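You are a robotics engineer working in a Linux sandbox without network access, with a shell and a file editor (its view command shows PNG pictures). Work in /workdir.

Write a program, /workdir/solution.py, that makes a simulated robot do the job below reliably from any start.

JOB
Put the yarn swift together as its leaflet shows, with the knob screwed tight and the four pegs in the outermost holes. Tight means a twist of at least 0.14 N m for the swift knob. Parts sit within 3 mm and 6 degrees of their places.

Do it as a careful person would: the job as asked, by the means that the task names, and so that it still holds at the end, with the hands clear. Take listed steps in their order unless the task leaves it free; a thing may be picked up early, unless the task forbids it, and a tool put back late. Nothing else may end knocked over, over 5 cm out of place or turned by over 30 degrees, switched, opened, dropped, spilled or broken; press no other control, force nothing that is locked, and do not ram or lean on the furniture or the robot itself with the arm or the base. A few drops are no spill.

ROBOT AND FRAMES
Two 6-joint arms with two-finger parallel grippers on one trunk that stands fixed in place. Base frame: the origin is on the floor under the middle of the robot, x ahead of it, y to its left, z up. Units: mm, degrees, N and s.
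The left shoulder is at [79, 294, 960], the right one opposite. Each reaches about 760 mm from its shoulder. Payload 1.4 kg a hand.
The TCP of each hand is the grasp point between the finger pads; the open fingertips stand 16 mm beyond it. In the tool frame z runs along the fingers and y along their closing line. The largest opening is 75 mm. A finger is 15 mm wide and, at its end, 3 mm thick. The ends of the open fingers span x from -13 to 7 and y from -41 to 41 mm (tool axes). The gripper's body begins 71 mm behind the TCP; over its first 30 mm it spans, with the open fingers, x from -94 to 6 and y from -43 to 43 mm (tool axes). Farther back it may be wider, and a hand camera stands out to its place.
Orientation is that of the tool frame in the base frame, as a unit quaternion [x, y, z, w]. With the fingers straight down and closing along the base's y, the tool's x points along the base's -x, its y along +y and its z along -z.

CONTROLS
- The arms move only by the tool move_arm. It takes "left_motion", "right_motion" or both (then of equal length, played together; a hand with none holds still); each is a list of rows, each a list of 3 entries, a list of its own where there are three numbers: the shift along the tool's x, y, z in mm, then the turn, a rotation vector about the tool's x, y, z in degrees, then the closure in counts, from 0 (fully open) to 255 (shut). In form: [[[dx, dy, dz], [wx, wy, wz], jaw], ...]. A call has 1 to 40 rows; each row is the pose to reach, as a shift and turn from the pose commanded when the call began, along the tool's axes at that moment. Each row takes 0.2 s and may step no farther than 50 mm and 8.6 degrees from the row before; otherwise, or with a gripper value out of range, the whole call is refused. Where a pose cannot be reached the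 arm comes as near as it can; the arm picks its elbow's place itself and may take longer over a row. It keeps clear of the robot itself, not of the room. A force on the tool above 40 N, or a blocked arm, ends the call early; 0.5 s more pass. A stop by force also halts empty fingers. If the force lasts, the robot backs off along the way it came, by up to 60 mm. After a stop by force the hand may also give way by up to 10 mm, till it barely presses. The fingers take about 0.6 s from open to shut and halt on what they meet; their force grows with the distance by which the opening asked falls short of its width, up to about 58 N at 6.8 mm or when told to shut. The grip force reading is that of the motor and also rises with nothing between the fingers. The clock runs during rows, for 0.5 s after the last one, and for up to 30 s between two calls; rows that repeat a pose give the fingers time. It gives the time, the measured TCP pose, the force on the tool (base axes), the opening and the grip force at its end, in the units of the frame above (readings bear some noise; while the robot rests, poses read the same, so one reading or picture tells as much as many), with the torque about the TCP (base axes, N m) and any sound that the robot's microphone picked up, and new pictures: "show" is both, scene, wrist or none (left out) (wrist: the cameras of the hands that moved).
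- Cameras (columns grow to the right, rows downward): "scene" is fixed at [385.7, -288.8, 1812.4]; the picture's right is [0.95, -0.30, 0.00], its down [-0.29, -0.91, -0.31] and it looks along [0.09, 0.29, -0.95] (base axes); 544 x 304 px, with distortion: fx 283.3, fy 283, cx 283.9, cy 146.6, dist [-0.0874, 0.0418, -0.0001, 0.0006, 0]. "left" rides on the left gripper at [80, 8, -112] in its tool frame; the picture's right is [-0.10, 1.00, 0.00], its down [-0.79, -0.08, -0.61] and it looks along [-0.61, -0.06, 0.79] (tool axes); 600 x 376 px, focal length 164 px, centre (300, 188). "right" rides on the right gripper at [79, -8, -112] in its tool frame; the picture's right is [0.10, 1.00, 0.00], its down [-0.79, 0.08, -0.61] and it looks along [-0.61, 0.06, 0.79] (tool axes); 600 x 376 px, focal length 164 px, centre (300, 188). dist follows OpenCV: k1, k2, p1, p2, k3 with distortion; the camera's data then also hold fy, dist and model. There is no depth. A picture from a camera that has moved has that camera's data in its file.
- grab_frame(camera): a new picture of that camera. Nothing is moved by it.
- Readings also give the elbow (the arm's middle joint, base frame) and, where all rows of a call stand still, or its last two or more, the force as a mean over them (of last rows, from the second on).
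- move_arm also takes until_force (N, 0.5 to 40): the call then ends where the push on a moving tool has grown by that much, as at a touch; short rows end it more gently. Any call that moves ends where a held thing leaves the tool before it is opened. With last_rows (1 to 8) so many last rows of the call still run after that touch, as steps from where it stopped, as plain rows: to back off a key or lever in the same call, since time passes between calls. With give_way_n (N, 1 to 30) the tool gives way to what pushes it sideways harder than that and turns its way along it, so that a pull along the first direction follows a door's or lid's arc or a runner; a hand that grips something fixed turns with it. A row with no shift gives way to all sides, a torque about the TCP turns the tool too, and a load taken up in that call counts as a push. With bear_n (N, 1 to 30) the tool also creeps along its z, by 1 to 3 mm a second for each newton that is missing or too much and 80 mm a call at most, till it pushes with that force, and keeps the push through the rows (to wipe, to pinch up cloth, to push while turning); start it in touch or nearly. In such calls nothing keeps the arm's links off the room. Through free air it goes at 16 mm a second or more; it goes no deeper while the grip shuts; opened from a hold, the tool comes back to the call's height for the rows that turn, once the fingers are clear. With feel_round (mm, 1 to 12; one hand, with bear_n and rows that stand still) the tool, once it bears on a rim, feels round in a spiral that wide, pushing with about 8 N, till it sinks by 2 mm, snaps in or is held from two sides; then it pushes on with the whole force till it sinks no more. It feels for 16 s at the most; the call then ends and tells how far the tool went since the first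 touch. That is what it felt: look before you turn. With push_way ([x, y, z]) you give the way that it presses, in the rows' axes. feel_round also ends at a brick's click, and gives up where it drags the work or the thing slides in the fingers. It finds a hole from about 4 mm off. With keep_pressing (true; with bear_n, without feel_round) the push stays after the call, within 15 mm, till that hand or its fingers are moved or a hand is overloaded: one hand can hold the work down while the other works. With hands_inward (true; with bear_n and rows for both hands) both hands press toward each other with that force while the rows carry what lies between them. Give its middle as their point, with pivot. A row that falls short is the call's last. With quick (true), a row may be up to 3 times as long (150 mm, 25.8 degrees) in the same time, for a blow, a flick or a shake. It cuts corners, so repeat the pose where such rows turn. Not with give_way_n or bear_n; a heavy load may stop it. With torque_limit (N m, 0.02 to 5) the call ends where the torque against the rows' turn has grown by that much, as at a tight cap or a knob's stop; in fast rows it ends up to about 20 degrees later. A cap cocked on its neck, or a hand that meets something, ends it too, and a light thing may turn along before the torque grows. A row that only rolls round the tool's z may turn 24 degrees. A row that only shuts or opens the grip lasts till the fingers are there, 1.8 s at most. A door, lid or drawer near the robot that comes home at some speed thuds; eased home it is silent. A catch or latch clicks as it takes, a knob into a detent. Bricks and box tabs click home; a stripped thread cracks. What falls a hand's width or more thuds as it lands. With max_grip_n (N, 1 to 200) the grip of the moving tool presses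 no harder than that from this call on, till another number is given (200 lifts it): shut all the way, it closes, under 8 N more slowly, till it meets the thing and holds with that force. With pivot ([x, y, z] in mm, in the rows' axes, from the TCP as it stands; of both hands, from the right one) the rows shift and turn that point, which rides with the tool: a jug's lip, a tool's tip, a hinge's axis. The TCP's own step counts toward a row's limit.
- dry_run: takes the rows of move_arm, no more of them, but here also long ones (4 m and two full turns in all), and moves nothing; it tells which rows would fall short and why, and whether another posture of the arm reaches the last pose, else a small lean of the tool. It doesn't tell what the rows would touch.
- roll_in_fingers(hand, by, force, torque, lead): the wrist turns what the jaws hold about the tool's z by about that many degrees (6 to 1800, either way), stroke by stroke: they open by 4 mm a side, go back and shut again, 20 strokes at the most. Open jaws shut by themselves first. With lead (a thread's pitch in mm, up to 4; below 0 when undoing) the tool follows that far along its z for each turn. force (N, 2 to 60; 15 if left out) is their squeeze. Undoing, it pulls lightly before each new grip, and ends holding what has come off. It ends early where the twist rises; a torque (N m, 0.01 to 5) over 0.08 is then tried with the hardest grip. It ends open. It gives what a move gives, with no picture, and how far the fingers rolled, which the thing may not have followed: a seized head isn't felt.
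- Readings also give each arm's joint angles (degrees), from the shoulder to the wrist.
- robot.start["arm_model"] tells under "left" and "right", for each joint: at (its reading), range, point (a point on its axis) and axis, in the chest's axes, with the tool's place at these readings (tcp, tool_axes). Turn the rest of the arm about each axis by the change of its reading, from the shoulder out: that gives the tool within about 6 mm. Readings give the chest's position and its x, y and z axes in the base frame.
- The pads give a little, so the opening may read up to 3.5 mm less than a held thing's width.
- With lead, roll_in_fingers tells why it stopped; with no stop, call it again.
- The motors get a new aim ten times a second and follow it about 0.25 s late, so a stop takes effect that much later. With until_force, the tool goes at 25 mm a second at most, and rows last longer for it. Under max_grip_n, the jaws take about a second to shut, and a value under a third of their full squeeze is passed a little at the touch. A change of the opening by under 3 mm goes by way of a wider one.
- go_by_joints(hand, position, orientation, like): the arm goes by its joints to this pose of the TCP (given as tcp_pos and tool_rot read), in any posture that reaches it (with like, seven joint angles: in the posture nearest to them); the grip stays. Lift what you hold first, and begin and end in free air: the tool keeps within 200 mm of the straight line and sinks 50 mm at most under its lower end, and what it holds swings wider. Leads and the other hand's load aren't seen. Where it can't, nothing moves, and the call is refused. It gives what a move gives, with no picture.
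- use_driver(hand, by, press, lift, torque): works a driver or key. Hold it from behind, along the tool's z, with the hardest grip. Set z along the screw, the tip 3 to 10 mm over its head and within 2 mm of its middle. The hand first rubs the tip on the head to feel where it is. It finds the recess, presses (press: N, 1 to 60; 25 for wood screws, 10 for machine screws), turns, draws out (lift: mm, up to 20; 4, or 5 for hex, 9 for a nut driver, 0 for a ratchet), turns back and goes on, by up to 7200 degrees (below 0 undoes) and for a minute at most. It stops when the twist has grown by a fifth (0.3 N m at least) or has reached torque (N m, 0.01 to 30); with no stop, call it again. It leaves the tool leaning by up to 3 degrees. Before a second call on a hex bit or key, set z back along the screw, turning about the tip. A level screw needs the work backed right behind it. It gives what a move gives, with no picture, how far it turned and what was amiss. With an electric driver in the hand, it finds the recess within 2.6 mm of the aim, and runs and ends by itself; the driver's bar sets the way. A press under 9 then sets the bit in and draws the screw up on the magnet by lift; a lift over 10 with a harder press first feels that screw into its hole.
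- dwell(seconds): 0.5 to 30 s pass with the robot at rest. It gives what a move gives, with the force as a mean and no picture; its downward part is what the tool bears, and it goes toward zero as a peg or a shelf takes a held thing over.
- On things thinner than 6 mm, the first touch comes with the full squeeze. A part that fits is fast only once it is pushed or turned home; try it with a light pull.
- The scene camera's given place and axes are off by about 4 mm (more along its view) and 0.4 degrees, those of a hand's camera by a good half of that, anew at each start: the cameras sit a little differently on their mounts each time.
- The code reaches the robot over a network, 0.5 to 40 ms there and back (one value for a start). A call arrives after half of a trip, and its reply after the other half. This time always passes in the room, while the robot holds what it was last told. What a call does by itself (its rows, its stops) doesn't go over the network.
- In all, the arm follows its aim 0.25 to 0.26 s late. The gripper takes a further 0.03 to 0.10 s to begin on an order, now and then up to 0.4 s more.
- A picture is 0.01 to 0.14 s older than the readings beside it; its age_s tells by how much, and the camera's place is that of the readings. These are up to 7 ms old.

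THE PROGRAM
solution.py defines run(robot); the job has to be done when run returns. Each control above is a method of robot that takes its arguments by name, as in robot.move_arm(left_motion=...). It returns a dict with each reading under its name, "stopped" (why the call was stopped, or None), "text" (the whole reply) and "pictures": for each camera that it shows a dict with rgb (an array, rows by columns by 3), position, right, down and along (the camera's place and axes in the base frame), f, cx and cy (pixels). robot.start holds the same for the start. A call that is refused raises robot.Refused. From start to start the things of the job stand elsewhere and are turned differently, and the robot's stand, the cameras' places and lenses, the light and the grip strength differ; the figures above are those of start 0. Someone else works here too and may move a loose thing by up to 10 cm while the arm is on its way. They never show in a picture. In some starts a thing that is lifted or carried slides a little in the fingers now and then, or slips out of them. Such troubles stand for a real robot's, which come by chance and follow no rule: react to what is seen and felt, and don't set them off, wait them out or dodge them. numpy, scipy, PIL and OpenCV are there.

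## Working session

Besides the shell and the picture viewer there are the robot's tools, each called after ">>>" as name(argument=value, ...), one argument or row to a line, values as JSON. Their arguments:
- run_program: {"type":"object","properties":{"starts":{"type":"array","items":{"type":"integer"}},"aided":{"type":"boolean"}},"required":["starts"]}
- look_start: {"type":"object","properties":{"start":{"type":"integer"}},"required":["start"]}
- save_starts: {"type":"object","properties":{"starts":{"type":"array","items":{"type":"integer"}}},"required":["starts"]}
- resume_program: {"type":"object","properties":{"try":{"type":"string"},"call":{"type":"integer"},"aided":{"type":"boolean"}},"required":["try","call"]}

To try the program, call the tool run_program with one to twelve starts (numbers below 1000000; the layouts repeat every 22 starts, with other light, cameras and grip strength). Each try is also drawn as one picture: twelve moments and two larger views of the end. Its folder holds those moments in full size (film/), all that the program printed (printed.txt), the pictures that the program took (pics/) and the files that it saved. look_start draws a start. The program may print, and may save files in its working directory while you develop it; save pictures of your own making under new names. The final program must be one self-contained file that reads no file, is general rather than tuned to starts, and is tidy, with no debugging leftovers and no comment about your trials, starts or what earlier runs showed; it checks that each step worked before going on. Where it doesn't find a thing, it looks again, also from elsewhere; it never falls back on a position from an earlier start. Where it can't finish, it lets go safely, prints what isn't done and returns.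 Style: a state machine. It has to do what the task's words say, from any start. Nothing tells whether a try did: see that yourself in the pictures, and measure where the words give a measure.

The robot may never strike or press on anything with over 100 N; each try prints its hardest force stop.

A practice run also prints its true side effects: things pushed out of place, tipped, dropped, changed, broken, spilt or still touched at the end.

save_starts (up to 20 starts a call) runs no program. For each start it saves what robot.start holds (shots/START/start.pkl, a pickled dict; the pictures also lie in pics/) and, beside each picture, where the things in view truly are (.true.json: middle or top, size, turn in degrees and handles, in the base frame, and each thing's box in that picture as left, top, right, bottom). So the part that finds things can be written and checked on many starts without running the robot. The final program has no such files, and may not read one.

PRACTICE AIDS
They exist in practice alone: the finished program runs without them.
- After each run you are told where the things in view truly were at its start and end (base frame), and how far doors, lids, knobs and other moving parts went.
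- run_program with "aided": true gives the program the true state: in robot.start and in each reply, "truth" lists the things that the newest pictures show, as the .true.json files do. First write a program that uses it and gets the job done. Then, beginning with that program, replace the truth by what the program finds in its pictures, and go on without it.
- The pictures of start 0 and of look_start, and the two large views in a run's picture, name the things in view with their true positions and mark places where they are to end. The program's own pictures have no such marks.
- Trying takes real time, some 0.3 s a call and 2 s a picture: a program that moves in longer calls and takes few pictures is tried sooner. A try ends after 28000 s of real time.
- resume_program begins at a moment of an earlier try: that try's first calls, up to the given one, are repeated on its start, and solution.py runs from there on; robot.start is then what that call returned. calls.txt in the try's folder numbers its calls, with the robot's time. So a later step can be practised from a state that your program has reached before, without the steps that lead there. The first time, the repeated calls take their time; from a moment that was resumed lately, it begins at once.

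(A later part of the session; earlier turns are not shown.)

```bash
cd /workdir && cat src/10_math.py src/20_shapes.py
```

```text
"""Puts a yarn swift together as its leaflet shows.

The joints are soft and their readings lie, so all places are measured with the hand cameras:
each picture is matched against the edges of the known parts, which corrects both the places of
the parts and an error model of the arm. Units are mm and degrees; poses are 4 x 4 matrices in a
world frame that is tied to the parts board.
"""
import collections
import contextlib
import copy
import itertools

import cv2
import numpy as np
from scipy.spatial.transform import Rotation

X, Y, Z = np.eye(3)
inv, norm = np.linalg.inv, np.linalg.norm


class Trouble(Exception):
    """A step did not work out."""


class Stopped(Trouble):
    """The robot ended a move early."""


# ---------------------------------------------------------------------------------------- poses

def unit(v):
    return v / (norm(v, axis=-1, keepdims=True) + 1e-12)


def rot(v):
    """Rotation matrices of rotation vectors."""
    v = np.asarray(v, float)
    return Rotation.from_rotvec(v.reshape(-1, 3), degrees=True).as_matrix().reshape(v.shape + (3,))


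def spin(axis, angle):
    return rot(np.multiply.outer(angle, axis))


def pose(R=np.eye(3), p=(0, 0, 0)):
    T = np.zeros(np.broadcast_shapes(np.shape(R)[:-2], np.shape(p)[:-1]) + (4, 4))
    T[..., :3, :3], T[..., :3, 3], T[..., 3, 3] = R, p, 1
    return T


def shift(p):
    return pose(p=p)


def twist(x):
    """The pose of a shift and a rotation vector."""
    x = np.asarray(x, float)
    return pose(rot(x[..., 3:]), x[..., :3])


def untwist(T):
    return np.concatenate([T[..., :3, 3], Rotation.from_matrix(T[..., :3, :3]).as_rotvec(degrees=True)], -1)


def about(point, R):
    """The motion that turns by R round a point."""
    return shift(point) @ pose(R) @ shift(-np.asarray(point))


def apply(T, points):
    moved = np.atleast_2d(points) @ T[..., :3, :3].swapaxes(-1, -2) + T[..., None, :3, 3]
    return moved[..., 0, :] if np.ndim(points) == 1 else moved


def frame(axes, origin):
    return pose(Rotation.from_matrix(np.transpose(axes)).as_matrix(), origin)


def between(A, B, shares):
    """Poses on the straight way from A to B."""
    return A @ twist(np.multiply.outer(shares, untwist(inv(A) @ B)))


def above(T, height):
    return shift(np.multiply.outer(height, Z)) @ T


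def eased(length, speed):
    """Shares of a way, one a row, that begin and end slowly."""
    n = int(length / speed * 1.5) + 2
    return .5 - .5 * np.cos(np.pi * np.arange(1, n + 1) / n)


def bearing(v):
    return np.degrees(np.arctan2(v[..., 1], v[..., 0]))


def wrap(angle, period=360):
    return (angle + period / 2) % period - period / 2


def lean(T):
    return np.degrees(np.arccos(np.clip(T[2, 2], -1, 1)))


def upright(T):
    """The pose T without its lean."""
    return pose(spin(Z, bearing(T[:3, 0])), T[:3, 3])


def aim(heading, pitch, roll=0.):
    """Tool axes with the fingers down, then leant toward the heading by pitch, and sideways by roll."""
    return spin(Z, heading) @ spin(-Y, pitch) @ np.diag([-1., 1., -1.]) @ spin(X, roll)


def grid(*axes):
    return np.array(list(itertools.product(*axes)), float)


def root(cov):
    values, vectors = np.linalg.eigh(cov)
    return vectors * np.sqrt(np.maximum(values, 0))


# ---------------------------------------------------------------------------------------- parts

TABLE_TOP, BOARD_TOP = 740., 749.
BOARD_HALF = np.array([400.1, 149.8])
BOLT_TIP = 82.
PIN = 16.
NOTCH = dict(foot=10., upper=9.)
OUTER_HOLE = 200.
WEIGHTS = dict(foot=1.15, spacer=.25, lower=1.8, upper=1.8)

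UNKNOWN, BLUE, BIRCH, BEECH, WALNUT, NYLON, BLACK, STEEL, HOLE = range(9)
COLOURS = np.array([[128, 128, 128], [105, 128, 142], [190, 168, 122], [180, 142, 90], [125, 85, 62],
                    [215, 212, 200], [50, 50, 52], [128, 128, 128], [60, 40, 22]], float)


class Shape:
    """Boxes and upright cylinders, with the edges that a camera sees of them."""

    def __init__(self, length, width, height):
        self.length, self.width, self.height = length, width, height
        self.boxes, self.rounds, self.holes, self.edges = [], [], [], []

    @staticmethod
    def segment(a, b, step=4.):
        a, b = np.array(a, float), np.array(b, float)
        n = max(3, round(norm(b - a) / step))
        return a + np.outer(np.arange(n) + .5, b - a) / n, np.tile((b - a) / n, (n, 1))

    def ring(self, x, z, radius, n):
        out = spin(Z, np.arange(n) * 360 / n)
        self.edges.append((out[:, :, 0] * radius + (x, 0, z), out[:, :, 1] * 2 * np.pi * radius / n))

    def prism(self, outline, half):
        for (x0, z0), (x1, z1) in zip(outline, outline[1:] + outline[:1]):
            self.edges += [self.segment((x0, y, z0), (x1, y, z1)) for y in (-half, half)]
            self.edges.append(self.segment((x0, -half, z0), (x0, half, z0)))

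    def hole(self, x, z, radius):
        self.holes.append((x, z, radius))
        self.ring(x, z, radius, 14)

    def round(self, radius, low, high, material, rims=()):
        self.rounds.append((radius, low, high, material))
        for z in rims:
            self.ring(0, z, radius, 28)

    def outline(self, eye):
        """Points and tangents of all edges, with the flanks of the cylinders as seen from the eye."""
        edges = list(self.edges)
        for radius, low, high, _ in self.rounds:
            half = np.degrees(np.arccos(radius / max(norm(eye[:2]), radius)))
            for foot in spin(Z, bearing(eye) + np.array([-half, half]))[:, :, 0] * radius:
                edges.append(self.segment(foot + Z * low, foot + Z * high, 3.))
        return np.vstack([p for p, _ in edges]), np.vstack([t for _, t in edges])

    def cast(self, eye, rays):
        """For each ray: how far it goes, the material that it meets and whether that faces up."""
        depth, material, top = np.full(len(rays), np.inf), np.zeros(len(rays), int), np.zeros(len(rays), bool)
        with np.errstate(all='ignore'):
            spans = []
            for low, high, stuff in self.boxes:
                a, b = (low - eye) / rays, (high - eye) / rays
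                near = np.minimum(a, b)
                spans.append((near.max(1), np.maximum(a, b).min(1), near[:, 2], stuff))
            square, middle = (rays[:, :2] ** 2).sum(1), -rays[:, :2] @ eye[:2]
            for radius, low, high, stuff in self.rounds:
                half = np.sqrt(middle ** 2 - square * (eye[:2] @ eye[:2] - radius ** 2))
                a, b = (low - eye[2]) / rays[:, 2], (high - eye[2]) / rays[:, 2]
                cap = np.minimum(a, b)
                spans.append((np.maximum((middle - half) / square, cap),
                              np.minimum((middle + half) / square, np.maximum(a, b)), cap, stuff))
            for enter, leave, cap, stuff in spans:
                hit = (enter < leave) & (enter > 0) & (enter < depth)
                depth[hit], material[hit], top[hit] = enter[hit], stuff, (enter == cap)[hit]
            met = eye + rays * depth[:, None]
            for x, z, radius in self.holes:
                through = eye + rays * ((z - eye[2]) / rays[:, 2:])
                material[top & (abs(met[:, 2] - z) < 1.5) & (np.hypot(through[:, 0] - x, through[:, 1]) < radius)] = HOLE
        return depth, material, top

    def distance(self, points):
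        gaps = [abs(points - np.add(low, high) / 2) - np.subtract(high, low) / 2 for low, high, _ in self.boxes]
        gaps += [np.stack([norm(points[..., :2], axis=-1) - radius,
                           abs(points[..., 2] - (low + high) / 2) - (high - low) / 2], -1)
                 for radius, low, high, _ in self.rounds]
        return np.min([norm(np.maximum(g, 0), axis=-1) + np.minimum(g.max(-1), 0) for g in gaps], 0)

    def hull(self):
        """Points that stand for the shape when it is carried past other things."""
        half = self.width / 2
        if self.boxes:
            return grid(np.linspace(-.5, .5, self.length // 14) * self.length, (-half, half), (0, self.height))
        around = spin(Z, np.arange(0, 360, 60))[:, :, 0] * half
        return np.vstack([around + Z * z for z in np.linspace(0, self.height, 2 + self.height // 25)])


def notched_bar(length, width, height, notch, notch_up, material, holes):
    shape = Shape(length, width, height)
    end, side, gap, low, high, middle = length / 2 - .1, width / 2 - .1, notch / 2 + .1, .85, height - .3, height / 2
    whole, cut = (low, high) if notch_up else (high, low)
    shape.prism([(-end, whole), (end, whole), (end, cut), (gap, cut), (gap, middle), (-gap, middle), (-gap, cut),
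                 (-end, cut)], side)
    shape.boxes += [((-end, -side, low), (-gap, side, high), material), ((gap, -side, low), (end, side, high), material),
                    ((-gap - 1, -side, min(whole, middle)), (gap + 1, side, max(whole, middle)), material)]
    for x, radius in holes:
        shape.hole(x, middle if notch_up and x == 0 else high, radius)
    return shape


def disc(radius, height, below, above, bore, material):
    """A short cylinder whose rounded rims show `below` and `above` mm inside its faces."""
    shape = Shape(2 * radius, 2 * radius, height)
    shape.round(radius, below, height - above, material, (below, height - above))
    if bore:
        shape.hole(0, height, bore)
    return shape


def make_shapes():
    holes = [(0, 4.1)] + [(x * side, 3.85) for x in (120, 160, OUTER_HOLE) for side in (-1, 1)]
    base = notched_bar(220, 36, 20, 36.7, True, WALNUT, [])
    base.round(3.3, 10, BOLT_TIP, STEEL)
    peg = Shape(13.7, 13.7, 126)
    peg.round(3.8, 0, PIN, WALNUT)
    peg.round(7, PIN, 54, WALNUT, (PIN,))
    for radius, low, high in ((6.65, 54, 71), (6.2, 71, 86), (5.85, 86, 109), (8.4, 113, 121)):
        peg.round(radius, low, high, WALNUT)
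    rack = Shape(200, 32, 20)
    rack.prism([(-100.2, 0), (100.2, 0), (100.2, 20.1), (-100.2, 20.1)], 16.1)
    rack.boxes.append(((-100.2, -16.1, 0), (100.2, 16.1, 20.1), BIRCH))
    board = Shape(800, 300, 0)
    corners = np.c_[BOARD_HALF * [(-1, -1), (1, -1), (1, 1), (-1, 1)], np.zeros(4)]
    board.edges += [Shape.segment(a, b, 6.) for a, b in zip(corners, np.roll(corners, 1, 0))]
    board.boxes += [(corners[0] - Z * .2, corners[2], BLUE), (corners[0] - Z * 9, corners[2] - Z * .2, BIRCH),
                    (corners[0] - (16, 16, 12), corners[2] + (16, 16, -9), BIRCH)]
    return dict(board=board, rack=rack, base=base, peg=peg,
                foot=notched_bar(220, 36, 20, 36.7, False, WALNUT, [(0, 4.4)]),
                lower=notched_bar(440, 30, 18, 30.6, True, BEECH, holes),
                upper=notched_bar(440, 30, 18, 30.6, False, BEECH, holes),
                spacer=disc(18., 22, 1.46, .35, 4.1, NYLON),
                washer=disc(13.85, 12, 1., .3, 4.25, WALNUT),
                knob=disc(15.2, 20, 1., 2.2, 0, BLACK))


SHAPES = make_shapes()


class Node:
    """A pose relative to a parent, with its uncertainty and the correction of a fit under way."""

    def __init__(self, T, parent=None, sigma=0., kind=None):
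        self.T, self.parent, self.kind = T, parent, kind
        self.cov = np.diag(np.square(sigma) * np.ones(6))
        self.fix = np.zeros(6)

    @property
    def shape(self):
        return SHAPES[self.kind]

    def world(self):
        local = self.T @ twist(self.fix) if self.fix.any() else self.T
        return local if self.parent is None else self.parent.world() @ local

    def lineage(self):
        return [self] + (self.parent.lineage() if self.parent else [])

    def doubt(self, sigma, axes=None):
        """Add uncertainty, given in the node's own axes or in those of a world pose."""
        T = np.eye(4) if axes is None else inv(self.world()) @ axes
        R = T[:3, :3]
        spread = np.block([[R, np.radians(np.cross(T[:3, 3], R.T).T)], [np.zeros((3, 3)), R]]) * sigma
        self.cov = self.cov + spread @ spread.T

    def put(self, T, parent, sigma):
        """Place the node at the world pose T, to ride on the parent from now on."""
        self.T, self.parent = T if parent is None else inv(parent.world()) @ T, parent
        self.cov = np.diag(np.square(sigma) * np.ones(6))
```

```bash
cd /workdir && cat src/30_vision.py && dev/lg 049 | cut -c1-260 | tail -n +150
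```

```text
# --------------------------------------------------------------------------------------- vision

TINTS = np.array([[1 / 3, 1 / 3, 1 / 3], [1, 0, -1], [-.5, 1, -.5]], np.float32).T
SCATTER = np.vstack([np.zeros(6), np.random.default_rng(0).normal(size=(1500, 6))])


def tints(rgb):
    """Log brightness and two log colour ratios; their differences don't depend on the light."""
    return np.log(np.maximum(rgb, 0) + 6) @ TINTS


def sample(image, uv):
    return cv2.remap(image, uv.astype(np.float32), None, cv2.INTER_CUBIC, borderMode=cv2.BORDER_REPLICATE)


def select(edges, which):
    return {key: value[which] for key, value in edges.items()}


class View:
    """One picture, taken from the pose of a node."""

    def __init__(self, picture, node):
        self.node, self.f, self.centre = node, picture['f'], np.array([picture['cx'] - .5, picture['cy'] - .5])
        rgb = picture['rgb']
        if picture.get('dist') is not None:
            lens, plain = (np.array([[self.f, 0, self.centre[0]], [0, f, self.centre[1]], [0, 0, 1]])
                           for f in (picture.get('fy', self.f), self.f))
            rgb = cv2.undistort(rgb, lens, np.array(picture['dist'], float), None, plain)
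        self.rgb = rgb.astype(np.float32)
        self.soft = cv2.GaussianBlur(self.rgb, (0, 0), .7)
        self.slopes, self.hidden = {}, np.ones(rgb.shape[:2], np.uint8)
        self.hidden[3:-3, 3:-3] = 0

    def project(self, points):
        seen = apply(inv(self.node.world()), points)
        return seen[..., :2] / np.maximum(seen[..., 2:], 1.) * self.f + self.centre, seen

    def pixels(self, uv):
        rows, columns = self.hidden.shape
        return (uv[..., 1] + .5).clip(0, rows - 1).astype(int), (uv[..., 0] + .5).clip(0, columns - 1).astype(int)

    def shows(self, uv, hulls=()):
        """Whether these pixels are neither left out nor behind one of the hulls."""
        hidden = self.hidden.copy()
        for points in hulls:
            self.hide(points, hidden)
        return hidden[self.pixels(uv)] == 0

    def hide(self, points, mask=None):
        """Leave out what lies behind the convex hull of these points."""
        uv, seen = self.project(points)
        if (seen[:, 2] > 1).any():
            hull = cv2.convexHull(np.round(uv[seen[:, 2] > 1].clip(-9000, 9000)).astype(np.int32))
            cv2.polylines(cv2.fillConvexPoly(self.hidden if mask is None else mask, hull, 1), [hull], True, 1, 3)

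    def cast(self, things, uv):
        camera = self.node.world()
        rays = unit(np.c_[(uv - self.centre) / self.f, np.ones(len(uv))] @ camera[:3, :3].T)
        depth, material, top = np.full(len(uv), np.inf), np.zeros(len(uv), int), np.ones(len(uv), bool)
        for thing in things:
            into = inv(thing.world())
            d, m, t = thing.shape.cast(apply(into, camera[:3, 3]), rays @ into[:3, :3].T)
            hit = d < depth
            depth[hit], material[hit], top[hit] = d[hit], m[hit], t[hit]
        return depth, material, top

    def facing(self, points, tangents):
        """Pixels of edge points, the normals there and the length that each stands for."""
        uv, seen = self.project(points)
        along = (self.project(points + tangents * .01)[0] - uv) * 100
        return uv, unit(along[:, ::-1] * (-1, 1)), norm(along, axis=1) * (seen[:, 2] > 25)

    def edges(self, things, of=None):
        """The edges that the picture should show, with the change of tint expected across each."""
        eye, parts = self.node.world()[:3, 3], []
        for index, thing in enumerate(things):
            if of is None or thing in of:
                T = thing.world()
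                points, tangents = thing.shape.outline(apply(inv(T), eye))
                parts.append((apply(T, points), tangents @ T[:3, :3].T, np.full(len(points), index)))
        points, tangents, owner = (np.concatenate(column) for column in zip(*parts))
        uv, normal, span = self.facing(points, tangents)
        e = dict(point=points, uv=uv, normal=normal, owner=owner, weight=np.minimum(span / 4, 1))
        e = select(e, (span > 0) & self.shows(uv))
        e = select(e, self.cast(things, e['uv'])[0] > norm(e['point'] - eye, axis=1) - 1.)
        beside = e['uv'] + np.multiply.outer([-.8, .8, -2.2, 2.2], e['normal'])
        material, top = (a.reshape(4, -1) for a in self.cast(things, beside.reshape(-1, 2))[1:])
        tint = np.log(COLOURS[material] * np.where(top | (material == HOLE), 1, .75)[..., None]) @ TINTS
        e['expect'] = (tint[1] - tint[0]) * ~np.isin(material[:2], (UNKNOWN, STEEL)).any(0)[:, None]
        alone = ((material[:2] == material[2:]) & (top[:2] == top[2:])).all(0)
        e['weight'] *= np.where(alone, 1, .25) * np.where(material[0] != material[1], 1, .25 * (top[0] != top[1]))
        return select(e, e['weight'] > 0)

    def measure(self, e, reach):
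        """Offsets and scores of the three likeliest edges within reach of each expected one."""
        steps = np.arange(-reach - 2, reach + 2.01, .5)
        uv = e['uv'][:, None] + steps[:, None] * e['normal'][:, None]
        along = e['normal'][:, None, ::-1] * (-1, 1)
        profile = sum(sample(self.soft, uv + k * along) for k in (-1, 0, 1)) / 3
        slope = norm(profile[:, 2:] - profile[:, :-2], axis=2)
        before, here, after = slope[:, 2:-4], slope[:, 3:-3], slope[:, 4:-2]
        tint = tints(profile)
        change = tint[:, 8:] - tint[:, :-8]
        size, wanted = norm(change, axis=2), norm(e['expect'], axis=1)[:, None]
        alike = np.einsum('nsk,nk->ns', unit(change), unit(e['expect']))
        score = np.where(wanted > 0, np.clip(2 * alike - .6, 0, 1) * np.minimum(size / np.maximum(.6 * wanted, .15), 1),
                         np.minimum(2 * size, .6))
        score *= (here >= before) * (here > after) * np.clip((here - 2) / 6, 0, 1)
        score *= self.shows(uv[:, 2:-6]) * self.shows(uv[:, 6:-2])
        score *= np.sqrt(here / (cv2.dilate(here, np.ones((1, 11))) + 1e-6))
        offset = steps[4:-4] + np.clip(.25 * (before - after) / np.minimum(before - 2 * here + after, -1e-6), -.5, .5)
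        best = np.argsort(-score, axis=1)[:, :3]
        return np.take_along_axis(offset, best, 1), np.take_along_axis(score, best, 1)

    def agreement(self, e, points, blur):
        """How much of the edges e the picture bears out at each of several sets of points."""
        if blur not in self.slopes:
            tint = cv2.GaussianBlur(tints(self.rgb), (0, 0), blur)
            self.slopes[blur] = np.dstack([cv2.Sobel(tint, -1, 1, 0), cv2.Sobel(tint, -1, 0, 1)]) * blur * .47
            self.slopes[blur][self.hidden > 0] = 0
        probe = unit(e['expect']) / np.maximum(norm(e['expect'], axis=1), .3)[:, None]
        probe = np.hstack([probe * e['normal'][:, :1], probe * e['normal'][:, 1:]])
        found = np.einsum('knc,nc->kn', self.slopes[blur][self.pixels(self.project(points)[0])], probe)
        return np.tanh(found) @ e['weight']


def align(views, things, node):
    """Search the node's uncertainty coarsely for the pose that suits the pictures best."""
    carries_camera = node in views[0].node.lineage()
    moved = [thing for thing in things if (node in thing.lineage()) != carries_camera]
    spread, unspread = root(node.cov), np.linalg.pinv(node.cov, 1e-9)
    for scale, blur in ((1.3, 3.), (.5, 2.), (.2, 1.3)):
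        edges = [view.edges(things, moved) for view in views]
        edges = [select(e, e['weight'] * norm(e['expect'], axis=1) > .05) for e in edges]
        count = sum(len(e['uv']) for e in edges)
        if count < 6:
            return
        edges = [select(e, slice(None, None, 1 + count // 300)) for e in edges]
        fixes = node.fix + scale * SCATTER @ spread.T
        now = node.world()
        motions = now @ inv(twist(node.fix)) @ twist(fixes) @ inv(now)
        score = sum(view.agreement(e, apply(inv(motions) if carries_camera else motions, e['point']), blur)
                    for view, e in zip(views, edges) if len(e['uv'])) / sum(e['weight'].sum() for e in edges)
        node.fix = fixes[np.argmax(score - .003 * ((fixes @ unspread) * fixes).sum(1))]


class Fit:
    """The corrections of all uncertain nodes, or only of some, that lay the things' edges on those seen."""

    def __init__(self, views, things, reaches=(5, 3, 2), *only):
        self.views, self.things, self.only = views, things, only or None
        lineages = (item.lineage() for item in things + [view.node for view in views])
        self.nodes = [node for node in only or dict.fromkeys(itertools.chain(*lineages)) if node.cov.any()]
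        self.roots = [root(node.cov) for node in self.nodes]
        self.x = np.concatenate([np.linalg.pinv(r, 1e-5) @ node.fix for r, node in zip(self.roots, self.nodes)])
        self.information = np.eye(len(self.x))
        self.seen, self.matched = np.zeros((2, len(things)))
        for reach in reaches:
            self.improve(reach)
        for node in self.nodes:
            node.fix = np.zeros(6)

    def rates(self, view, e):
        """How far each edge moves across itself in the picture, for each unknown."""
        seen = view.project(e['point'])[1]
        pull = np.c_[e['normal'], -(e['normal'] * seen[:, :2]).sum(1) / seen[:, 2]] * view.f / seen[:, 2:]
        pull = pull @ view.node.world()[:3, :3].T
        columns = []
        for node, spread in zip(self.nodes, self.roots):
            T = node.world()
            sign = np.array([node in t.lineage() for t in self.things], float)[e['owner']] - (node in view.node.lineage())
            moment = np.radians(np.cross(e['point'] - T[:3, 3], pull))
            columns.append(np.c_[pull @ T[:3, :3], moment @ T[:3, :3]] @ spread * sign[:, None])
        return np.hstack(columns)

    def improve(self, reach):
        found = [(view, view.edges(self.things, self.only)) for view in self.views]
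        found = [(self.rates(view, e), *view.measure(e, reach), e['weight'], e['owner'])
                 for view, e in found if len(e['uv'])]
        if not found:
            return
        rates, offsets, scores, weight, owner = (np.concatenate(column) for column in zip(*found))
        step, rows = np.zeros(len(self.x)), np.arange(len(rates))
        for width in np.geomspace(reach * .8, max(.5, reach * .2), 7):
            trust = scores / (1 + ((offsets - (rates @ step)[:, None]) / width) ** 2) ** 2
            chosen = rows, trust.argmax(1)
            gain = trust[chosen] * weight / max(width, .7) ** 2
            self.information = rates.T @ (rates * gain[:, None]) + np.eye(len(step))
            step = np.linalg.solve(self.information, rates.T @ (gain * offsets[chosen]) - self.x)
        self.x += step
        for node, spread, x in zip(self.nodes, self.roots, self.x.reshape(-1, 6)):
            node.fix = spread @ x
        good = (abs(offsets[chosen] - rates @ step) < 1) & (scores[chosen] > .25)
        self.seen, self.matched = (np.bincount(owner, w, len(self.things)) for w in (weight, weight * good))

    def shown(self, *things):
        """How much edge of these things the pictures should show, in pieces of four pixels."""
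        return sum(self.seen[self.things.index(thing)] for thing in things)

    def match(self, *things):
        """The share of that edge which was found."""
        return sum(self.matched[self.things.index(thing)] for thing in things) / (self.shown(*things) + 1e-6)

    def corrected(self, node):
        i = self.nodes.index(node)
        return node.T @ twist(self.roots[i] @ self.x[6 * i:6 * i + 6])

    def keep(self):
        cov = inv(self.information)
        for i, (node, spread) in enumerate(zip(self.nodes, self.roots)):
            node.T = self.corrected(node)
            node.cov = spread @ cov[6 * i:6 * i + 6, 6 * i:6 * i + 6] @ spread.T


106 t188.5 fetch upper: NONE
106 t188.5 bring_in_reach upper: NONE3 pull9
122 t214.1 fetch upper: (rc5.0off67z21pitch40roll-6se) pick5 >134 hover2 let_down sink let_down sink hover let_down sink
154 t262.4 fetch washer: (rc0.3off-3z19pitch24roll0sea) pick5 >165 hover3 let_down sink let_down sink
182 t297.6 fetch knob: (rc4.3off-3z19pitch24roll0sea) pick4 >190 hover2 height4
207 t339.6 screw_down tightening: 17 strokes
335 t620.7 fetch peg1: (lc0.1off-0z90pitch35roll0sea) pick4 >344 hover2 measure2
357 t661.0 fetch peg2: (lc0.2off-0z90pitch35roll0sea) pick4 >365 hover2 measure2
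378 t692.5 fetch peg3: (lc2.1off1z90pitch55roll0seat) pick4 >386 hover2 measure2
400 t730.2 fetch peg4: NONE
400 t730.2 bring_in_reach peg4: NONE3 (lc4.0off-1z89pitch60roll0sea) turn_arms4
412 t757.2 fetch peg4: (lc3.9off-1z89pitch60roll0sea) pick4 >421 hover3 measure2
436 t801.0 inspect inspection: turn_arms4
458 t850.7 withdraw inspection: 
END [] {} real 1553 cpu 86 
049_start69
0 t0 begin survey: 
board [-0.  6.] 0.1 (foot 5) (spacer 17) 
13 t26.3 fetch foot: (rc0.8off-37z19pitch20roll0se) pick4 >21 hover2 let_down sink let_down sink hover let_down sink wiggle let_down sink
46 t92.7 fetch spacer: (rc0.3off-3z19pitch24roll0sea) pick4 >54 hover5 let_down sink let_down sink
80 t139.6 fetch lower: (rc2.0off24z21pitch30roll-3se) pick5 >91 hover3 let_down sink let_down sink wiggle let_down sink
112 t189.7 fetch upper: (rc8.3off38z25pitch29roll-15s)
112 t189.7 bring_in_reach upper: (rc9.3off38z25pitch29roll-15s) NONE pull10
130 t217.5 fetch upper: (rc1.7off-30z21pitch30roll-3s) pick5 >141 hover2 let_down sink let_down sink hover2 let_down sink wiggle let_down sink
165 t273.1 fetch washer: NONE
165 t273.1 bring_in_reach washer: (rc0.2off-2z19pitch24roll0sea) turn_arms4
176 t293.8 fetch washer: (rc0.2off-2z19pitch24roll0sea) pick4 >184 hover3 let_down sink let_down sink
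200 t324.2 fetch knob: (rc0.2off-3z19pitch24roll0sea) pick5 >210 hover2 height3
225 t359.3 screw_down tightening: 14 strokes
332 t597.9 fetch peg1: (lc0.1off-0z90pitch35roll0sea) pick5 >343 hover2 measure2
356 t638.0 fetch peg2: (rc0.3off1z90pitch40roll0seat) pick5 >368 hover4 measure2
385 t682.3 fetch peg3: (rc0.6off1z90pitch40roll0seat) pick5 >395 hover2 measure2
408 t719.0 fetch peg4: (lc0.7off1z90pitch45roll0seat) pick4 >417 hover2 measure2
430 t754.1 inspect inspection: turn_arms4
452 t795.3 withdraw inspection: 
END [] {} real 1533 cpu 81 
049_start70
0 t0 begin survey: 
board [-7.  1.] 0.0 
13 t26.9 fetch foot: (rc0.9off-37z19pitch20roll0se) pick5 >23 hover2 let_down sink let_down sink hover2 let_down sink wiggle let_down sink
52 t101.9 fetch spacer: (rc0.3off-3z19pitch24roll0sea) pick5 >63 hover4 let_down sink let_down sink
87 t149.5 fetch lower: (rc2.4off25z20pitch40roll-3se) pick4 >95 hover2 let_down sink let_down sink
113 t187.7 fetch upper: (rc9.3off39z25pitch38roll-15s)
113 t187.7 bring_in_reach upper: NONE (rc9.3off39z25pitch38roll-15s) NONE pull10
132 t216.2 fetch upper: (rc2.4off-30z21pitch30roll-3s) pick5 >143 hover3 let_down sink let_down sink hover let_down sink wiggle let_down sink
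166 t271.3 fetch washer: (rc0.1off-3z19pitch24roll0sea) pick4 >174 hover2 let_down sink let_down sink
189 t303.9 fetch knob: (rc0.2off-2z19pitch24roll0sea) pick4 >197 hover3 height3
214 t337.4 screw_down tightening: 14 strokes
321 t577.4 fetch peg1: (lc0.1off-0z90pitch35roll0sea) pick4 >330 hover2 measure2
343 t617.9 fetch peg2: (lc0.1off0z90pitch35roll0seat) pick4 >351 hover2 measure2
364 t651.9 fetch peg3: (rc1.2off1z90pitch50roll0seat) pick5 >376 hover2 measure2
390 t702.0 fetch peg4: (rc2.4off1z90pitch55roll0seat) pick5 >400 hover3 measure2
415 t740.1 inspect inspection: turn_arms4
436 t779.9 withdraw inspection: 
END [] {} real 1509 cpu 73 
049_start71
0 t0 begin survey: 
board [-10.  -7.] 0.2 | lower [3. 1. 0.] | upper [ 3. -0.  0.] | base [ 2. -2.  0.] | foot [0. 1. 6.] (foot 4) | spacer [3. 0. 0.] | knob [3. 3. 0.] | 
17 t44.0 fetch foot: (rc0.8off-37z19pitch20roll0se) pick5 >27 hover3 let_down sink let_down sink hover let_down sink wiggle let_down sink
53 t102.8 fetch spacer: (rc0.2off-3z19pitch24roll0sea) pick4 >61 hover3 let_down sink let_down sink
82 t143.5 fetch lower: (rc4.5off51z21pitch40roll-6se) pick5 >92 hover5 let_down sink let_down sink
116 t190.3 fetch upper: (rc13.1off51z26pitch38roll-18)
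116 t190.3 bring_in_reach upper: (rc16.3off38z28pitch28roll-21) NONE pull10
134 t219.2 fetch upper: (rc3.7off66z21pitch30roll-3se) pick5 >145 hover2 let_down sink let_down sink hover let_down sink wiggle let_down sink wiggle let_down sink
170 t282.3 fetch washer: (rc0.3off-3z19pitch24roll0sea) pick5 >181 hover3 let_down sink let_down sink
197 t317.3 fetch knob: (rc0.3off-1z19pitch24roll0sea) pick5 >207 hover2 height3
222 t351.1 screw_down tightening: 16 strokes
340 t599.0 fetch peg1: (lc0.2off0z90pitch35roll0seat) pick5 >352 hover3 measure2
367 t642.8 fetch peg2: (lc0.2off0z90pitch35roll0seat) pick4 >375 hover4 measure2
392 t676.0 fetch peg3: (lc0.7off1z90pitch45roll0seat) pick4 >400 hover5 measure3
423 t723.5 fetch peg4: NONE
423 t723.5 bring_in_reach peg4: NONE3 (lc3.0off1z89pitch60roll0seat) turn_arms4
435 t749.9 fetch peg4: (lc3.0off1z89pitch60roll0seat) pick4 >444 hover3 measure2
459 t794.2 inspect inspection: turn_arms4
!! 481 inspection/inspect: the arms do not lie over the feet [] 
481 t843.9 recover inspection: 
481 t843.9 inspect inspection: turn_arms12
524 t917.3 withdraw inspection: 
END [] {'inspection': 1} real 1867 cpu 95 
049_start81
0 t0 begin survey: 
board [-4. -2.] -0.2 
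12 t24.7 fetch foot: (rc1.1off-38z19pitch30roll0se) pick4 >20 hover4 let_down sink let_down sink hover let_down sink let_down sink hover4 let_down sink let_down sink hover2 let_down sink wiggle let_down sink wiggle let_down sink let_down sink hover let_down si
85 t149.4 fetch spacer: (rc0.8off-4z19pitch30roll0sea) pick4 >93 hover5 let_down sink let_down sink
121 t195.9 fetch lower: (lc10.5off-67z25pitch38roll15)
121 t195.9 bring_in_reach lower: pull
121 t195.9 fetch lower: (lc10.5off-67z25pitch38roll15) pick5 >133 hover5 let_down sink let_down sink
158 t254.6 fetch upper: NONE
158 t254.6 bring_in_reach upper: NONE3 pull10
173 t278.9 fetch upper: NONE
173 t278.9 bring_in_reach upper: NONE3 pull8
185 t295.0 fetch upper: (lc14.3off-85z26pitch38roll18) pick5 >196 hover3 let_down sink let_down sink hover2 let_down sink wiggle let_down sink wiggle let_down sink let_down sink hover let_down sink wiggle let_down sink wiggle let_down sink let_down sink hover 
248 t405.1 fetch washer: (rc0.6off-4z19pitch30roll0sea) pick4 >257 hover3 let_down sink let_down sink
274 t447.4 fetch knob: (rc1.7off-5z19pitch42roll0sea) pick4 >282 hover2 height6 hover4 height6
323 t541.9 screw_down tightening: 18 strokes
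444 t798.0 fetch peg1: (lc0.1off-0z90pitch35roll0sea) pick4 >452 hover2 measure2
465 t832.1 fetch peg2: (lc0.2off-0z90pitch35roll0sea) pick4 >473 hover2 measure2
486 t863.6 fetch peg3: (lc1.7off1z90pitch55roll0seat) pick4 >494 hover4 measure3
514 t907.8 fetch peg4: NONE
514 t907.8 bring_in_reach peg4: NONE3 (lc2.9off-1z89pitch60roll0sea) turn_arms8
537 t953.0 fetch peg4: (lc4.3off-1z89pitch60roll0sea) pick4 >546 hover4 measure2
563 t997.8 inspect inspection: turn_arms4
583 t1034.7 withdraw inspection: 
END [] {} real 2077 cpu 111 
```

```bash
cd /workdir && cat src/40_hand.py
```

```text
# ----------------------------------------------------------------------------------------- arms

class Kinematics:
    """The arm as its readings describe it."""

    JOINTS = [0, 1, 3, 4, 5, 6]

    def __init__(self, start, side):
        model, chest = start['arm_model'][side], frame(start['chest axes'], start['chest position'])
        self.at, self.limits, points, axes = (np.array(model[key], float)[self.JOINTS]
                                              for key in ('at', 'range', 'point', 'axis'))
        self.points, self.axes = apply(chest, points), unit(axes @ chest[:3, :3].T)
        self.tool = chest @ frame(model['tool_axes'], model['tcp'])
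        self.outward = np.cross(self.axes[1], Z)
        self.wrist = self.points[4] + self.axes[4] * ((self.points[5] - self.points[4]) @ self.axes[4])
        upper, fore = self.flat(np.diff(self.points[1:4], axis=0))
        self.length, self.straight = abs(upper) + abs(fore), self.at[2] + np.angle(fore / upper, True)

    def flat(self, v):
        """Vectors in the plane of the arm, as complex numbers."""
        return v @ self.outward + 1j * v[..., 2]

    def links(self, q):
        R = rot(self.axes * (q - self.at)[..., None])
        turns = pose(R, self.points - (R @ self.points[..., None])[..., 0])
        return np.stack(list(itertools.accumulate(np.moveaxis(turns, -3, 0), np.matmul)), -3)

    def forward(self, q):
        return self.links(q)[..., -1, :, :] @ self.tool

    def screws(self, q):
        """The joints' axes and the motion of the TCP for a radian of each."""
        links = self.links(q)
        axes = (links[..., :3, :3] @ self.axes[..., None])[..., 0]
        points = (links[..., :3, :3] @ self.points[..., None])[..., 0] + links[..., :3, 3]
        return axes, np.cross(axes, (links[..., -1:, :, :] @ self.tool)[..., :3, 3] - points)

    def inverse(self, T):
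        """Joint angles with the elbow up, and the mm of reach left."""
        def angle(a, b, axis):
            return np.degrees(np.arctan2(np.cross(a, b) @ axis, b @ a))

        p, flat = self.points, self.flat
        wrist = apply(T @ inv(self.tool), self.wrist) - p[0]
        turn = wrap(bearing(wrist) - bearing(self.outward))
        back = spin(-Z, turn)
        wrist, R = (back @ wrist[..., None])[..., 0] + p[0], back @ T[..., :3, :3]
        pitch = np.angle(flat(R[..., 2]) / flat(self.tool[:3, 2]))
        target = flat(wrist - p[1]) - flat(self.wrist - p[3]) * np.exp(1j * pitch)
        upper, fore = flat(p[2] - p[1]), flat(p[3] - p[2])
        a, b, c = abs(upper), abs(fore), abs(target)
        rise = np.angle(target) + np.arccos(np.clip((a * a + c * c - b * b) / (2 * a * c), -1, 1))
        shoulder = np.angle(upper) - rise
        elbow = np.angle(fore) - np.angle(target - a * np.exp(1j * rise)) - shoulder
        R = spin(self.axes[1], np.degrees(pitch)) @ R
        sway = angle(self.tool[:3, 2], R[..., 2], self.axes[4])
        roll = angle(self.tool[:3, 0], (spin(-self.axes[4], sway) @ R)[..., 0], self.axes[5])
        q = self.at + np.stack([turn * self.axes[0, 2], *np.degrees([shoulder, elbow, -pitch - shoulder - elbow]),
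                                sway, roll], -1)
        q[..., 5] = wrap(q[..., 5])
        return q, a + b - c


class Calibration:
    """A Kalman filter for the difference between where the tool is read and where it is.

    Each joint has an offset, a scale error, play and a sag under load. The joints' errors also hold
    a shift of the tool that about cancels what the offsets do to its place. The arm's foot and the
    tool are each a little off, and a last term takes up what holds only near the present posture.
    """

    JOINTS, SHIFT, FOOT, TOOL, LOCAL = slice(27), slice(24, 27), slice(27, 33), slice(33, 39), slice(39, 45)
    SIGMA = np.r_[np.c_[(.5, 1.2, 1.2, 3.5, 3, 3), [.4] * 6, (.2, .1, .1, .1, .1, .1), [.4] * 6].ravel(),
                  4, 4, 4, 6, 6, 4, .6, 1.2, .7, 1, 1, 1, .3, .3, .3, .8, .8, .8, .15, .15, .15]
    MIDDLE = np.array([0, 30, 75, 70, 90, 0])

    def __init__(self, kinematics):
        self.kinematics = kinematics
        spread = np.diag(self.SIGMA)
        spread[self.SHIFT, :24:4] = -np.radians(kinematics.screws(self.MIDDLE)[1].T) * self.SIGMA[:24:4]
        self.prior = spread @ spread.T
        self.x, self.cov = np.zeros(len(self.SIGMA)), self.prior

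    def terms(self, q, lag):
        """The error of each joint for a unit of each unknown."""
        axes, motions = self.kinematics.screws(q)
        own = np.stack(np.broadcast_arrays(1., (q - self.MIDDLE) / 57, np.tanh(lag / .2), -motions[..., 2] / 300), -1)
        shifts = np.degrees(inv(np.concatenate([motions, axes], -1))[..., :3, :].swapaxes(-1, -2))
        return np.concatenate([(np.eye(6)[:, :, None] * own[..., None, :, :]).reshape(q.shape + (24,)), shifts], -1)

    def offsets(self, q, lag):
        return self.terms(q, lag) @ self.x[self.JOINTS]

    def ends(self):
        origin = shift(self.kinematics.points[0])
        return origin @ twist(self.x[self.FOOT]) @ inv(origin), twist(self.x[self.TOOL] + self.x[self.LOCAL])

    def forward(self, true_q):
        foot, tool = self.ends()
        return foot @ self.kinematics.forward(true_q) @ tool

    def reading(self, true_q, lag=0., rounds=4):
        """What the joints read at these true angles, and the mm of reach that the shift uses up there."""
        straight = self.kinematics.straight
        q = np.maximum(true_q - self.x[:24:4], (-360, -360, 45, -360, 20, -360))
        for _ in range(rounds):
            terms = self.terms(q, lag)
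            shifted = terms[..., self.SHIFT] @ self.x[self.SHIFT]
            plain, bend = true_q - terms[..., :24] @ self.x[:24], q[..., 2] - straight
            strength, wanted = shifted[..., 2] * bend, plain[..., 2] - straight
            bend = np.maximum((wanted + np.sqrt(np.maximum(wanted ** 2 - 4 * strength, 0))) / 2, 5)
            extra = strength / bend - shifted[..., 2]
            q = plain - shifted - np.multiply.outer(extra, (0, -.5, 1, -.5, 0, 0))
        return q, np.maximum(strength, 0) * np.radians(1) ** 2 * self.kinematics.length / 2

    def inverse(self, T):
        """True joint angles for world poses, and the room left: mm of reach or degrees to a limit."""
        foot, tool = self.ends()
        q, reach = self.kinematics.inverse(inv(foot) @ T @ inv(tool))
        read, used = self.reading(q, rounds=2)
        low, high = self.kinematics.limits.T
        return q, np.minimum(reach - used, 2 * np.minimum(np.minimum(q, read) - low, high - np.maximum(q, read)).min(-1))

    def possible(self, true_q):
        """The nearest true joint angles that lie within the joints' ranges."""
        read = self.reading(true_q, rounds=2)[0]
        return true_q + np.clip(read, *(self.kinematics.limits + (1.5, -1.5)).T) - read

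    def rates(self, q, lag):
        """The tool's motion, in its own axes, for each unknown."""
        true_q = q + self.offsets(q, lag)
        T = self.kinematics.forward(true_q)
        axes, motions = self.kinematics.screws(true_q)
        axes, motions = np.vstack([axes, np.zeros((3, 3)), np.eye(3)]), np.radians(motions)
        motions = np.vstack([motions, np.eye(3), np.radians(np.cross(np.eye(3), T[:3, 3] - self.kinematics.points[0]))])
        screws = np.c_[motions @ T[:3, :3], axes @ T[:3, :3]].T
        return np.c_[screws[:, :6] @ self.terms(q, lag), screws[:, 6:], np.eye(6), np.eye(6)]

    def moved(self, degrees):
        fade = np.ones(len(self.x))
        fade[self.LOCAL] = np.exp(-degrees / 25 - .02)
        self.x *= fade
        self.cov = self.cov * np.outer(fade, fade) + np.diag((1 - fade ** 2 + 2e-5) * self.SIGMA ** 2)

    def learn(self, q, lag, T, cov):
        """Take over a tool pose T, known to within cov, that a fit has made of this filter's own guess."""
        for _ in range(3):
            rates = self.rates(q, lag)
            guess = rates @ self.cov @ rates.T
            gain = self.cov @ rates.T @ inv(guess)
            self.x += gain @ untwist(inv(self.forward(q + self.offsets(q, lag))) @ T)
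        self.cov = self.cov - gain @ (guess - cov) @ gain.T


OPEN = 74.9
FINGERTIP = np.array([7., 0., 16.4])
MOUNTS = dict(left=(79.56, 7.84, -111.79, -28.44, -31.37, 91.79), right=(79.49, -7.8, -111.35, -30.58, -27.72, 81.09))
FINGER_OUTLINE = np.array([[11., 20.57, -61.85], [7.42, 23.96, -54.83], [6.63, 7.24, -12.75], [6.93, 1.6, 16.42],
                           [-1.26, -.07, 15.44], [-14.67, -.02, 3.84], [-50.98, 2.07, -39.08]])
FINGER_SECTIONS = [(16, -2, 3), (8, -11, 3.5), (0, -18, 5), (-13, -29, 7.5), (-27, -41, 13), (-40, -52, 18), (-55, -75, 24)]
FINGER = np.vstack([grid(np.linspace(far, 7, 3), (0, thick), (z,)) for z, far, thick in FINGER_SECTIONS])


def on_both_fingers(points, width):
    return [(points + Y * width / 2) * (1, side, 1) for side in (-1, 1)]


def gripper_balls(width):
    """Centres and radii of balls that stand for the fingers, the body, the wrist and the camera."""
    body = grid(np.linspace(-88, 2, 6), np.linspace(-1, 1, 7) * (37 + width / 4), (-68, -92))
    rest = [(-44, 0, -120, 34), (-44, 0, -166, 38), (82, 0, -114, 24), (50, 0, -122, 10), (25, 0, -128, 10)]
    fingers = np.vstack(on_both_fingers(FINGER, width))
    return np.vstack([np.c_[fingers, np.zeros(len(fingers))], np.c_[body, np.full(len(body), 8)], rest])


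class FingerView(View):
    """A picture in which the outline of the open fingers is looked for, in the tool's frame."""

    def edges(self, things, of=None):
        parts = [(points, tangents * side) for side, outline in zip((-1, 1), on_both_fingers(FINGER_OUTLINE, OPEN))
                 for points, tangents in map(Shape.segment, outline, outline[1:])]
        points, tangents = (np.vstack(column) for column in zip(*parts))
        uv, normal, _ = self.facing(points, tangents)
        return dict(point=points, uv=uv, normal=normal, owner=np.zeros(len(uv), int), weight=np.ones(len(uv)),
                    expect=np.tile(X * .6, (len(uv), 1)))


class Hand:
    """One arm with its gripper and camera, moved in the world frame."""

    FRICTION = np.array([[-.2, -1., -.45, -.35, -.38, -.33], [.25, .62, .35, .33, .48, .33]])
    STIFFNESS = np.array([1400, 1400, 1400, 350, 250, 250])

    def __init__(self, robot, side):
        self.robot, self.side = robot, side
        self.kinematics = Kinematics(robot.start, side)
        self.calibration = Calibration(self.kinematics)
        self.node = Node(np.eye(4))
        self.mount = Node(twist(MOUNTS[side]), None, (2.2, 2.2, 2.2, .25, .25, .25))
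        self.finger_views = [FingerView(robot.start['pictures'][side], self.mount)]
        self.command = self.q = self.joints_of(robot.start)
        self.jaw, self.adrift, self.strain, self.bias = 0, False, np.zeros(6), np.zeros(6)
        self.load = self.hold = self.origin = None
        self.read(robot.start)

    @property
    def T(self):
        return self.node.T

    @property
    def lag(self):
        return self.command - self.q

    @property
    def true_q(self):
        return self.q + self.calibration.offsets(self.q, self.lag)

    def joints_of(self, reply):
        R = Rotation.from_quat(reply[self.side + '_tool_rot']).as_matrix()
        return self.kinematics.inverse(pose(R, reply[self.side + '_tcp_pos']))[0]

    def read(self, reply):
        last, self.q = self.q, self.joints_of(reply)
        self.width = reply[self.side + '_width']
        self.force, self.torque = (np.array(reply[self.side + key]) for key in ('_wrist_force', '_torque'))
        self.predict(norm(self.q - last))

    def predict(self, degrees_moved):
        self.calibration.moved(degrees_moved)
        self.node.T = self.calibration.forward(self.true_q)
        rates = self.calibration.rates(self.q, self.lag)
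        self.node.cov = rates @ self.calibration.cov @ rates.T

    def unsettle(self):
        """Trust the calibration less."""
        self.calibration.cov = self.calibration.cov + .05 * self.calibration.prior
        self.predict(0.)

    def limbs(self):
        """Sets of points whose hulls hold the arm's links."""
        links, cube = self.kinematics.links(self.true_q), grid(*[(-1, 1)] * 3)
        joints = [apply(link, point) for link, point in zip(links, self.kinematics.points[:5])]
        balls = gripper_balls(OPEN)
        gripper = apply(self.T, (balls[:, None, :3] + (balls[:, None, 3:] + 8) * cube).reshape(-1, 3))
        return [np.vstack([a + 48 * cube, b + 48 * cube]) for a, b in zip(joints, joints[1:])] + [gripper]

    def measure_mount(self, picture):
        """Find where the camera sits, from the open fingers in its pictures."""
        self.finger_views.append(FingerView(picture, self.mount))
        fingers = [Node(np.eye(4))]
        align(self.finger_views[-1:], fingers, self.mount)
        fit = Fit(self.finger_views, fingers, (3, 2))
        if fit.match(*fingers) > .4:
            fit.keep()
            self.finger_views = None

    def view(self):
        """A new picture from the hand's camera, with the gripper left out."""
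        picture = self.robot.grab_frame(camera=self.side)['pictures'][self.side]
        self.predict(0.)
        if self.finger_views and self.width > OPEN - 1:
            self.measure_mount(picture)
        view = View(picture, Node(self.mount.T, self.node))
        for part in (FINGER[:24], FINGER[18:]):
            for finger in on_both_fingers(part, self.width):
                view.hide(apply(self.T, finger))
        slides = max(52, self.width / 2 + 25)
        for block in (((-60, 11), (-slides, slides), (-58, -66)), ((-60, 0), (-47, 47), (-66, -105)),
                      ((-60, -12), (-33, 33), (-95, -170))):
            view.hide(apply(self.T, grid(*block)))
        return view

    def learn(self):
        self.calibration.learn(self.q, self.lag, self.node.T, self.node.cov)

    def send(self, commands, jaws, **options):
        """Play joint commands, one a row; raises Stopped if the robot stops on the way."""
        commands = np.clip(commands, *(self.kinematics.limits + (.5, -.5)).T)
        rows, last_jaw, way = [], self.jaw, np.vstack([self.command, commands])
        tools, errors = self.kinematics.forward(way), self.calibration.offsets(way, 0.)
        for last, command, jaw, step, change in zip(way, commands, jaws, untwist(inv(tools[:-1]) @ tools[1:]),
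                                                    np.diff(errors, axis=0)):
            n = int(max(norm(step[:3]) / 44, norm(step[3:]) / 7.8, abs(change).max() / .9)) + 1
            rows += [(last + (command - last) * k / n, jaw if k == n else last_jaw) for k in range(1, n + 1)]
            last_jaw = jaw
        for first in range(0, len(rows), 40):
            part, jaws = zip(*rows[first:first + 40])
            steps = untwist(inv(self.kinematics.forward(self.command)) @ self.kinematics.forward(np.array(part)))
            motion = [[step[:3].tolist(), step[3:].tolist(), int(jaw)] for step, jaw in zip(steps, jaws)]
            reply = self.robot.move_arm(**{self.side + '_motion': motion}, **options)
            self.command, self.jaw = part[-1], jaws[-1]
            stop = reply['stopped'] or 'out of reach' in reply['text'] and 'a row fell short'
            if stop:
                self.command, self.adrift = self.joints_of(reply), True
            self.read(reply)
            if stop:
                raise Stopped(f'the {self.side} arm stopped: {stop}')

    def lead(self, path):
        """Commands for a path of true joint angles, each ahead by what friction will hold the joint back."""
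        weight, middle = (WEIGHTS.get(self.load.kind, 0), apply(self.load.T, Z * 9)) if self.load else (0, np.zeros(3))
        axes, motions = self.kinematics.screws(path)
        levers = self.kinematics.forward(path)[:, None, :3, :3] @ middle
        sags = weight * (motions + np.cross(axes, levers))[..., 2] / self.STIFFNESS + self.bias
        held_back, lags = np.clip(self.lag - self.strain - sags[0], *self.FRICTION * 1.8), []
        for step, sag in zip(np.diff(np.vstack([self.true_q, path]), axis=0), sags):
            change = np.where(step > 0, self.FRICTION[1], self.FRICTION[0]) - held_back
            held_back = held_back + change * np.minimum(abs(step) / np.where(change * step > 0, .3, 1.), 1)
            lags.append(sag + held_back)
        return self.calibration.reading(path, np.array(lags))[0] + lags

    def follow(self, path, jaw=None, push=(0, 0, 0), at=None, trim=0., **options):
        """Go along a path of true joint angles, with the soft joints strained so as to push with a force (N).

        Of what the tool then falls short, the share `trim` (one for each world axis) is made up for from now on.
        """
        axes, motions = self.kinematics.screws(path)
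        moment = np.zeros(3) if at is None else np.cross(at - self.T[:3, 3], push)
        strain = (motions @ push + axes @ moment) / self.STIFFNESS
        self.bias = self.bias * np.exp(-abs(path[-1] - self.true_q).max() / 100)
        commands, jaws = self.lead(path) + strain, np.broadcast_to(self.jaw if jaw is None else jaw, len(path))
        self.strain = strain[-1]
        self.send([*commands, commands[-1]], [*jaws, jaws[-1]], **options)
        rates = np.c_[np.radians(motions[-1]), axes[-1]]
        self.bias = np.clip(self.bias + ((path[-1] - self.true_q) @ rates * trim) @ inv(rates), -.6, .6)

    def trace(self, tools, wait=0, **options):
        """Go through poses, one a row, after some rows in which only the fingers move."""
        path = self.calibration.inverse(tools)[0]
        self.follow(np.vstack([np.tile(self.true_q, (wait, 1)), path]), **options)

    def line(self, goal, speed=12., **options):
        """Go straight to a pose, by at most `speed` mm a row."""
        step = untwist(inv(self.T) @ goal)
        shares = eased(max(norm(step[:3]) / speed, norm(step[3:]) / 4), 1)
        path, room = self.calibration.inverse(between(self.T, goal, shares))
        if room[-1] < 1 or room.min() < min(room[0], 1) - 1:
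            raise Trouble(f'the {self.side} arm cannot reach that far')
        self.follow(path, **options)

    def grip(self, width, force=200., rows=4):
        self.send([self.command] * rows, [jaw_for(width)] * rows, max_grip_n=force)

    def anchor(self):
        """After a stop the commanded pose is unknown: name it anew. Only in free air."""
        T = self.kinematics.forward(self.q)
        reply = self.robot.go_by_joints(hand=self.side, position=T[:3, 3].tolist(),
                                        orientation=Rotation.from_matrix(T[:3, :3]).as_quat().tolist())
        self.command, self.adrift = self.q, False
        self.read(reply)


def jaw_for(width):
    return round(float(np.interp(width, (0, 16, 31.2, 46, OPEN), (255, 200, 150, 100, 0))))
```

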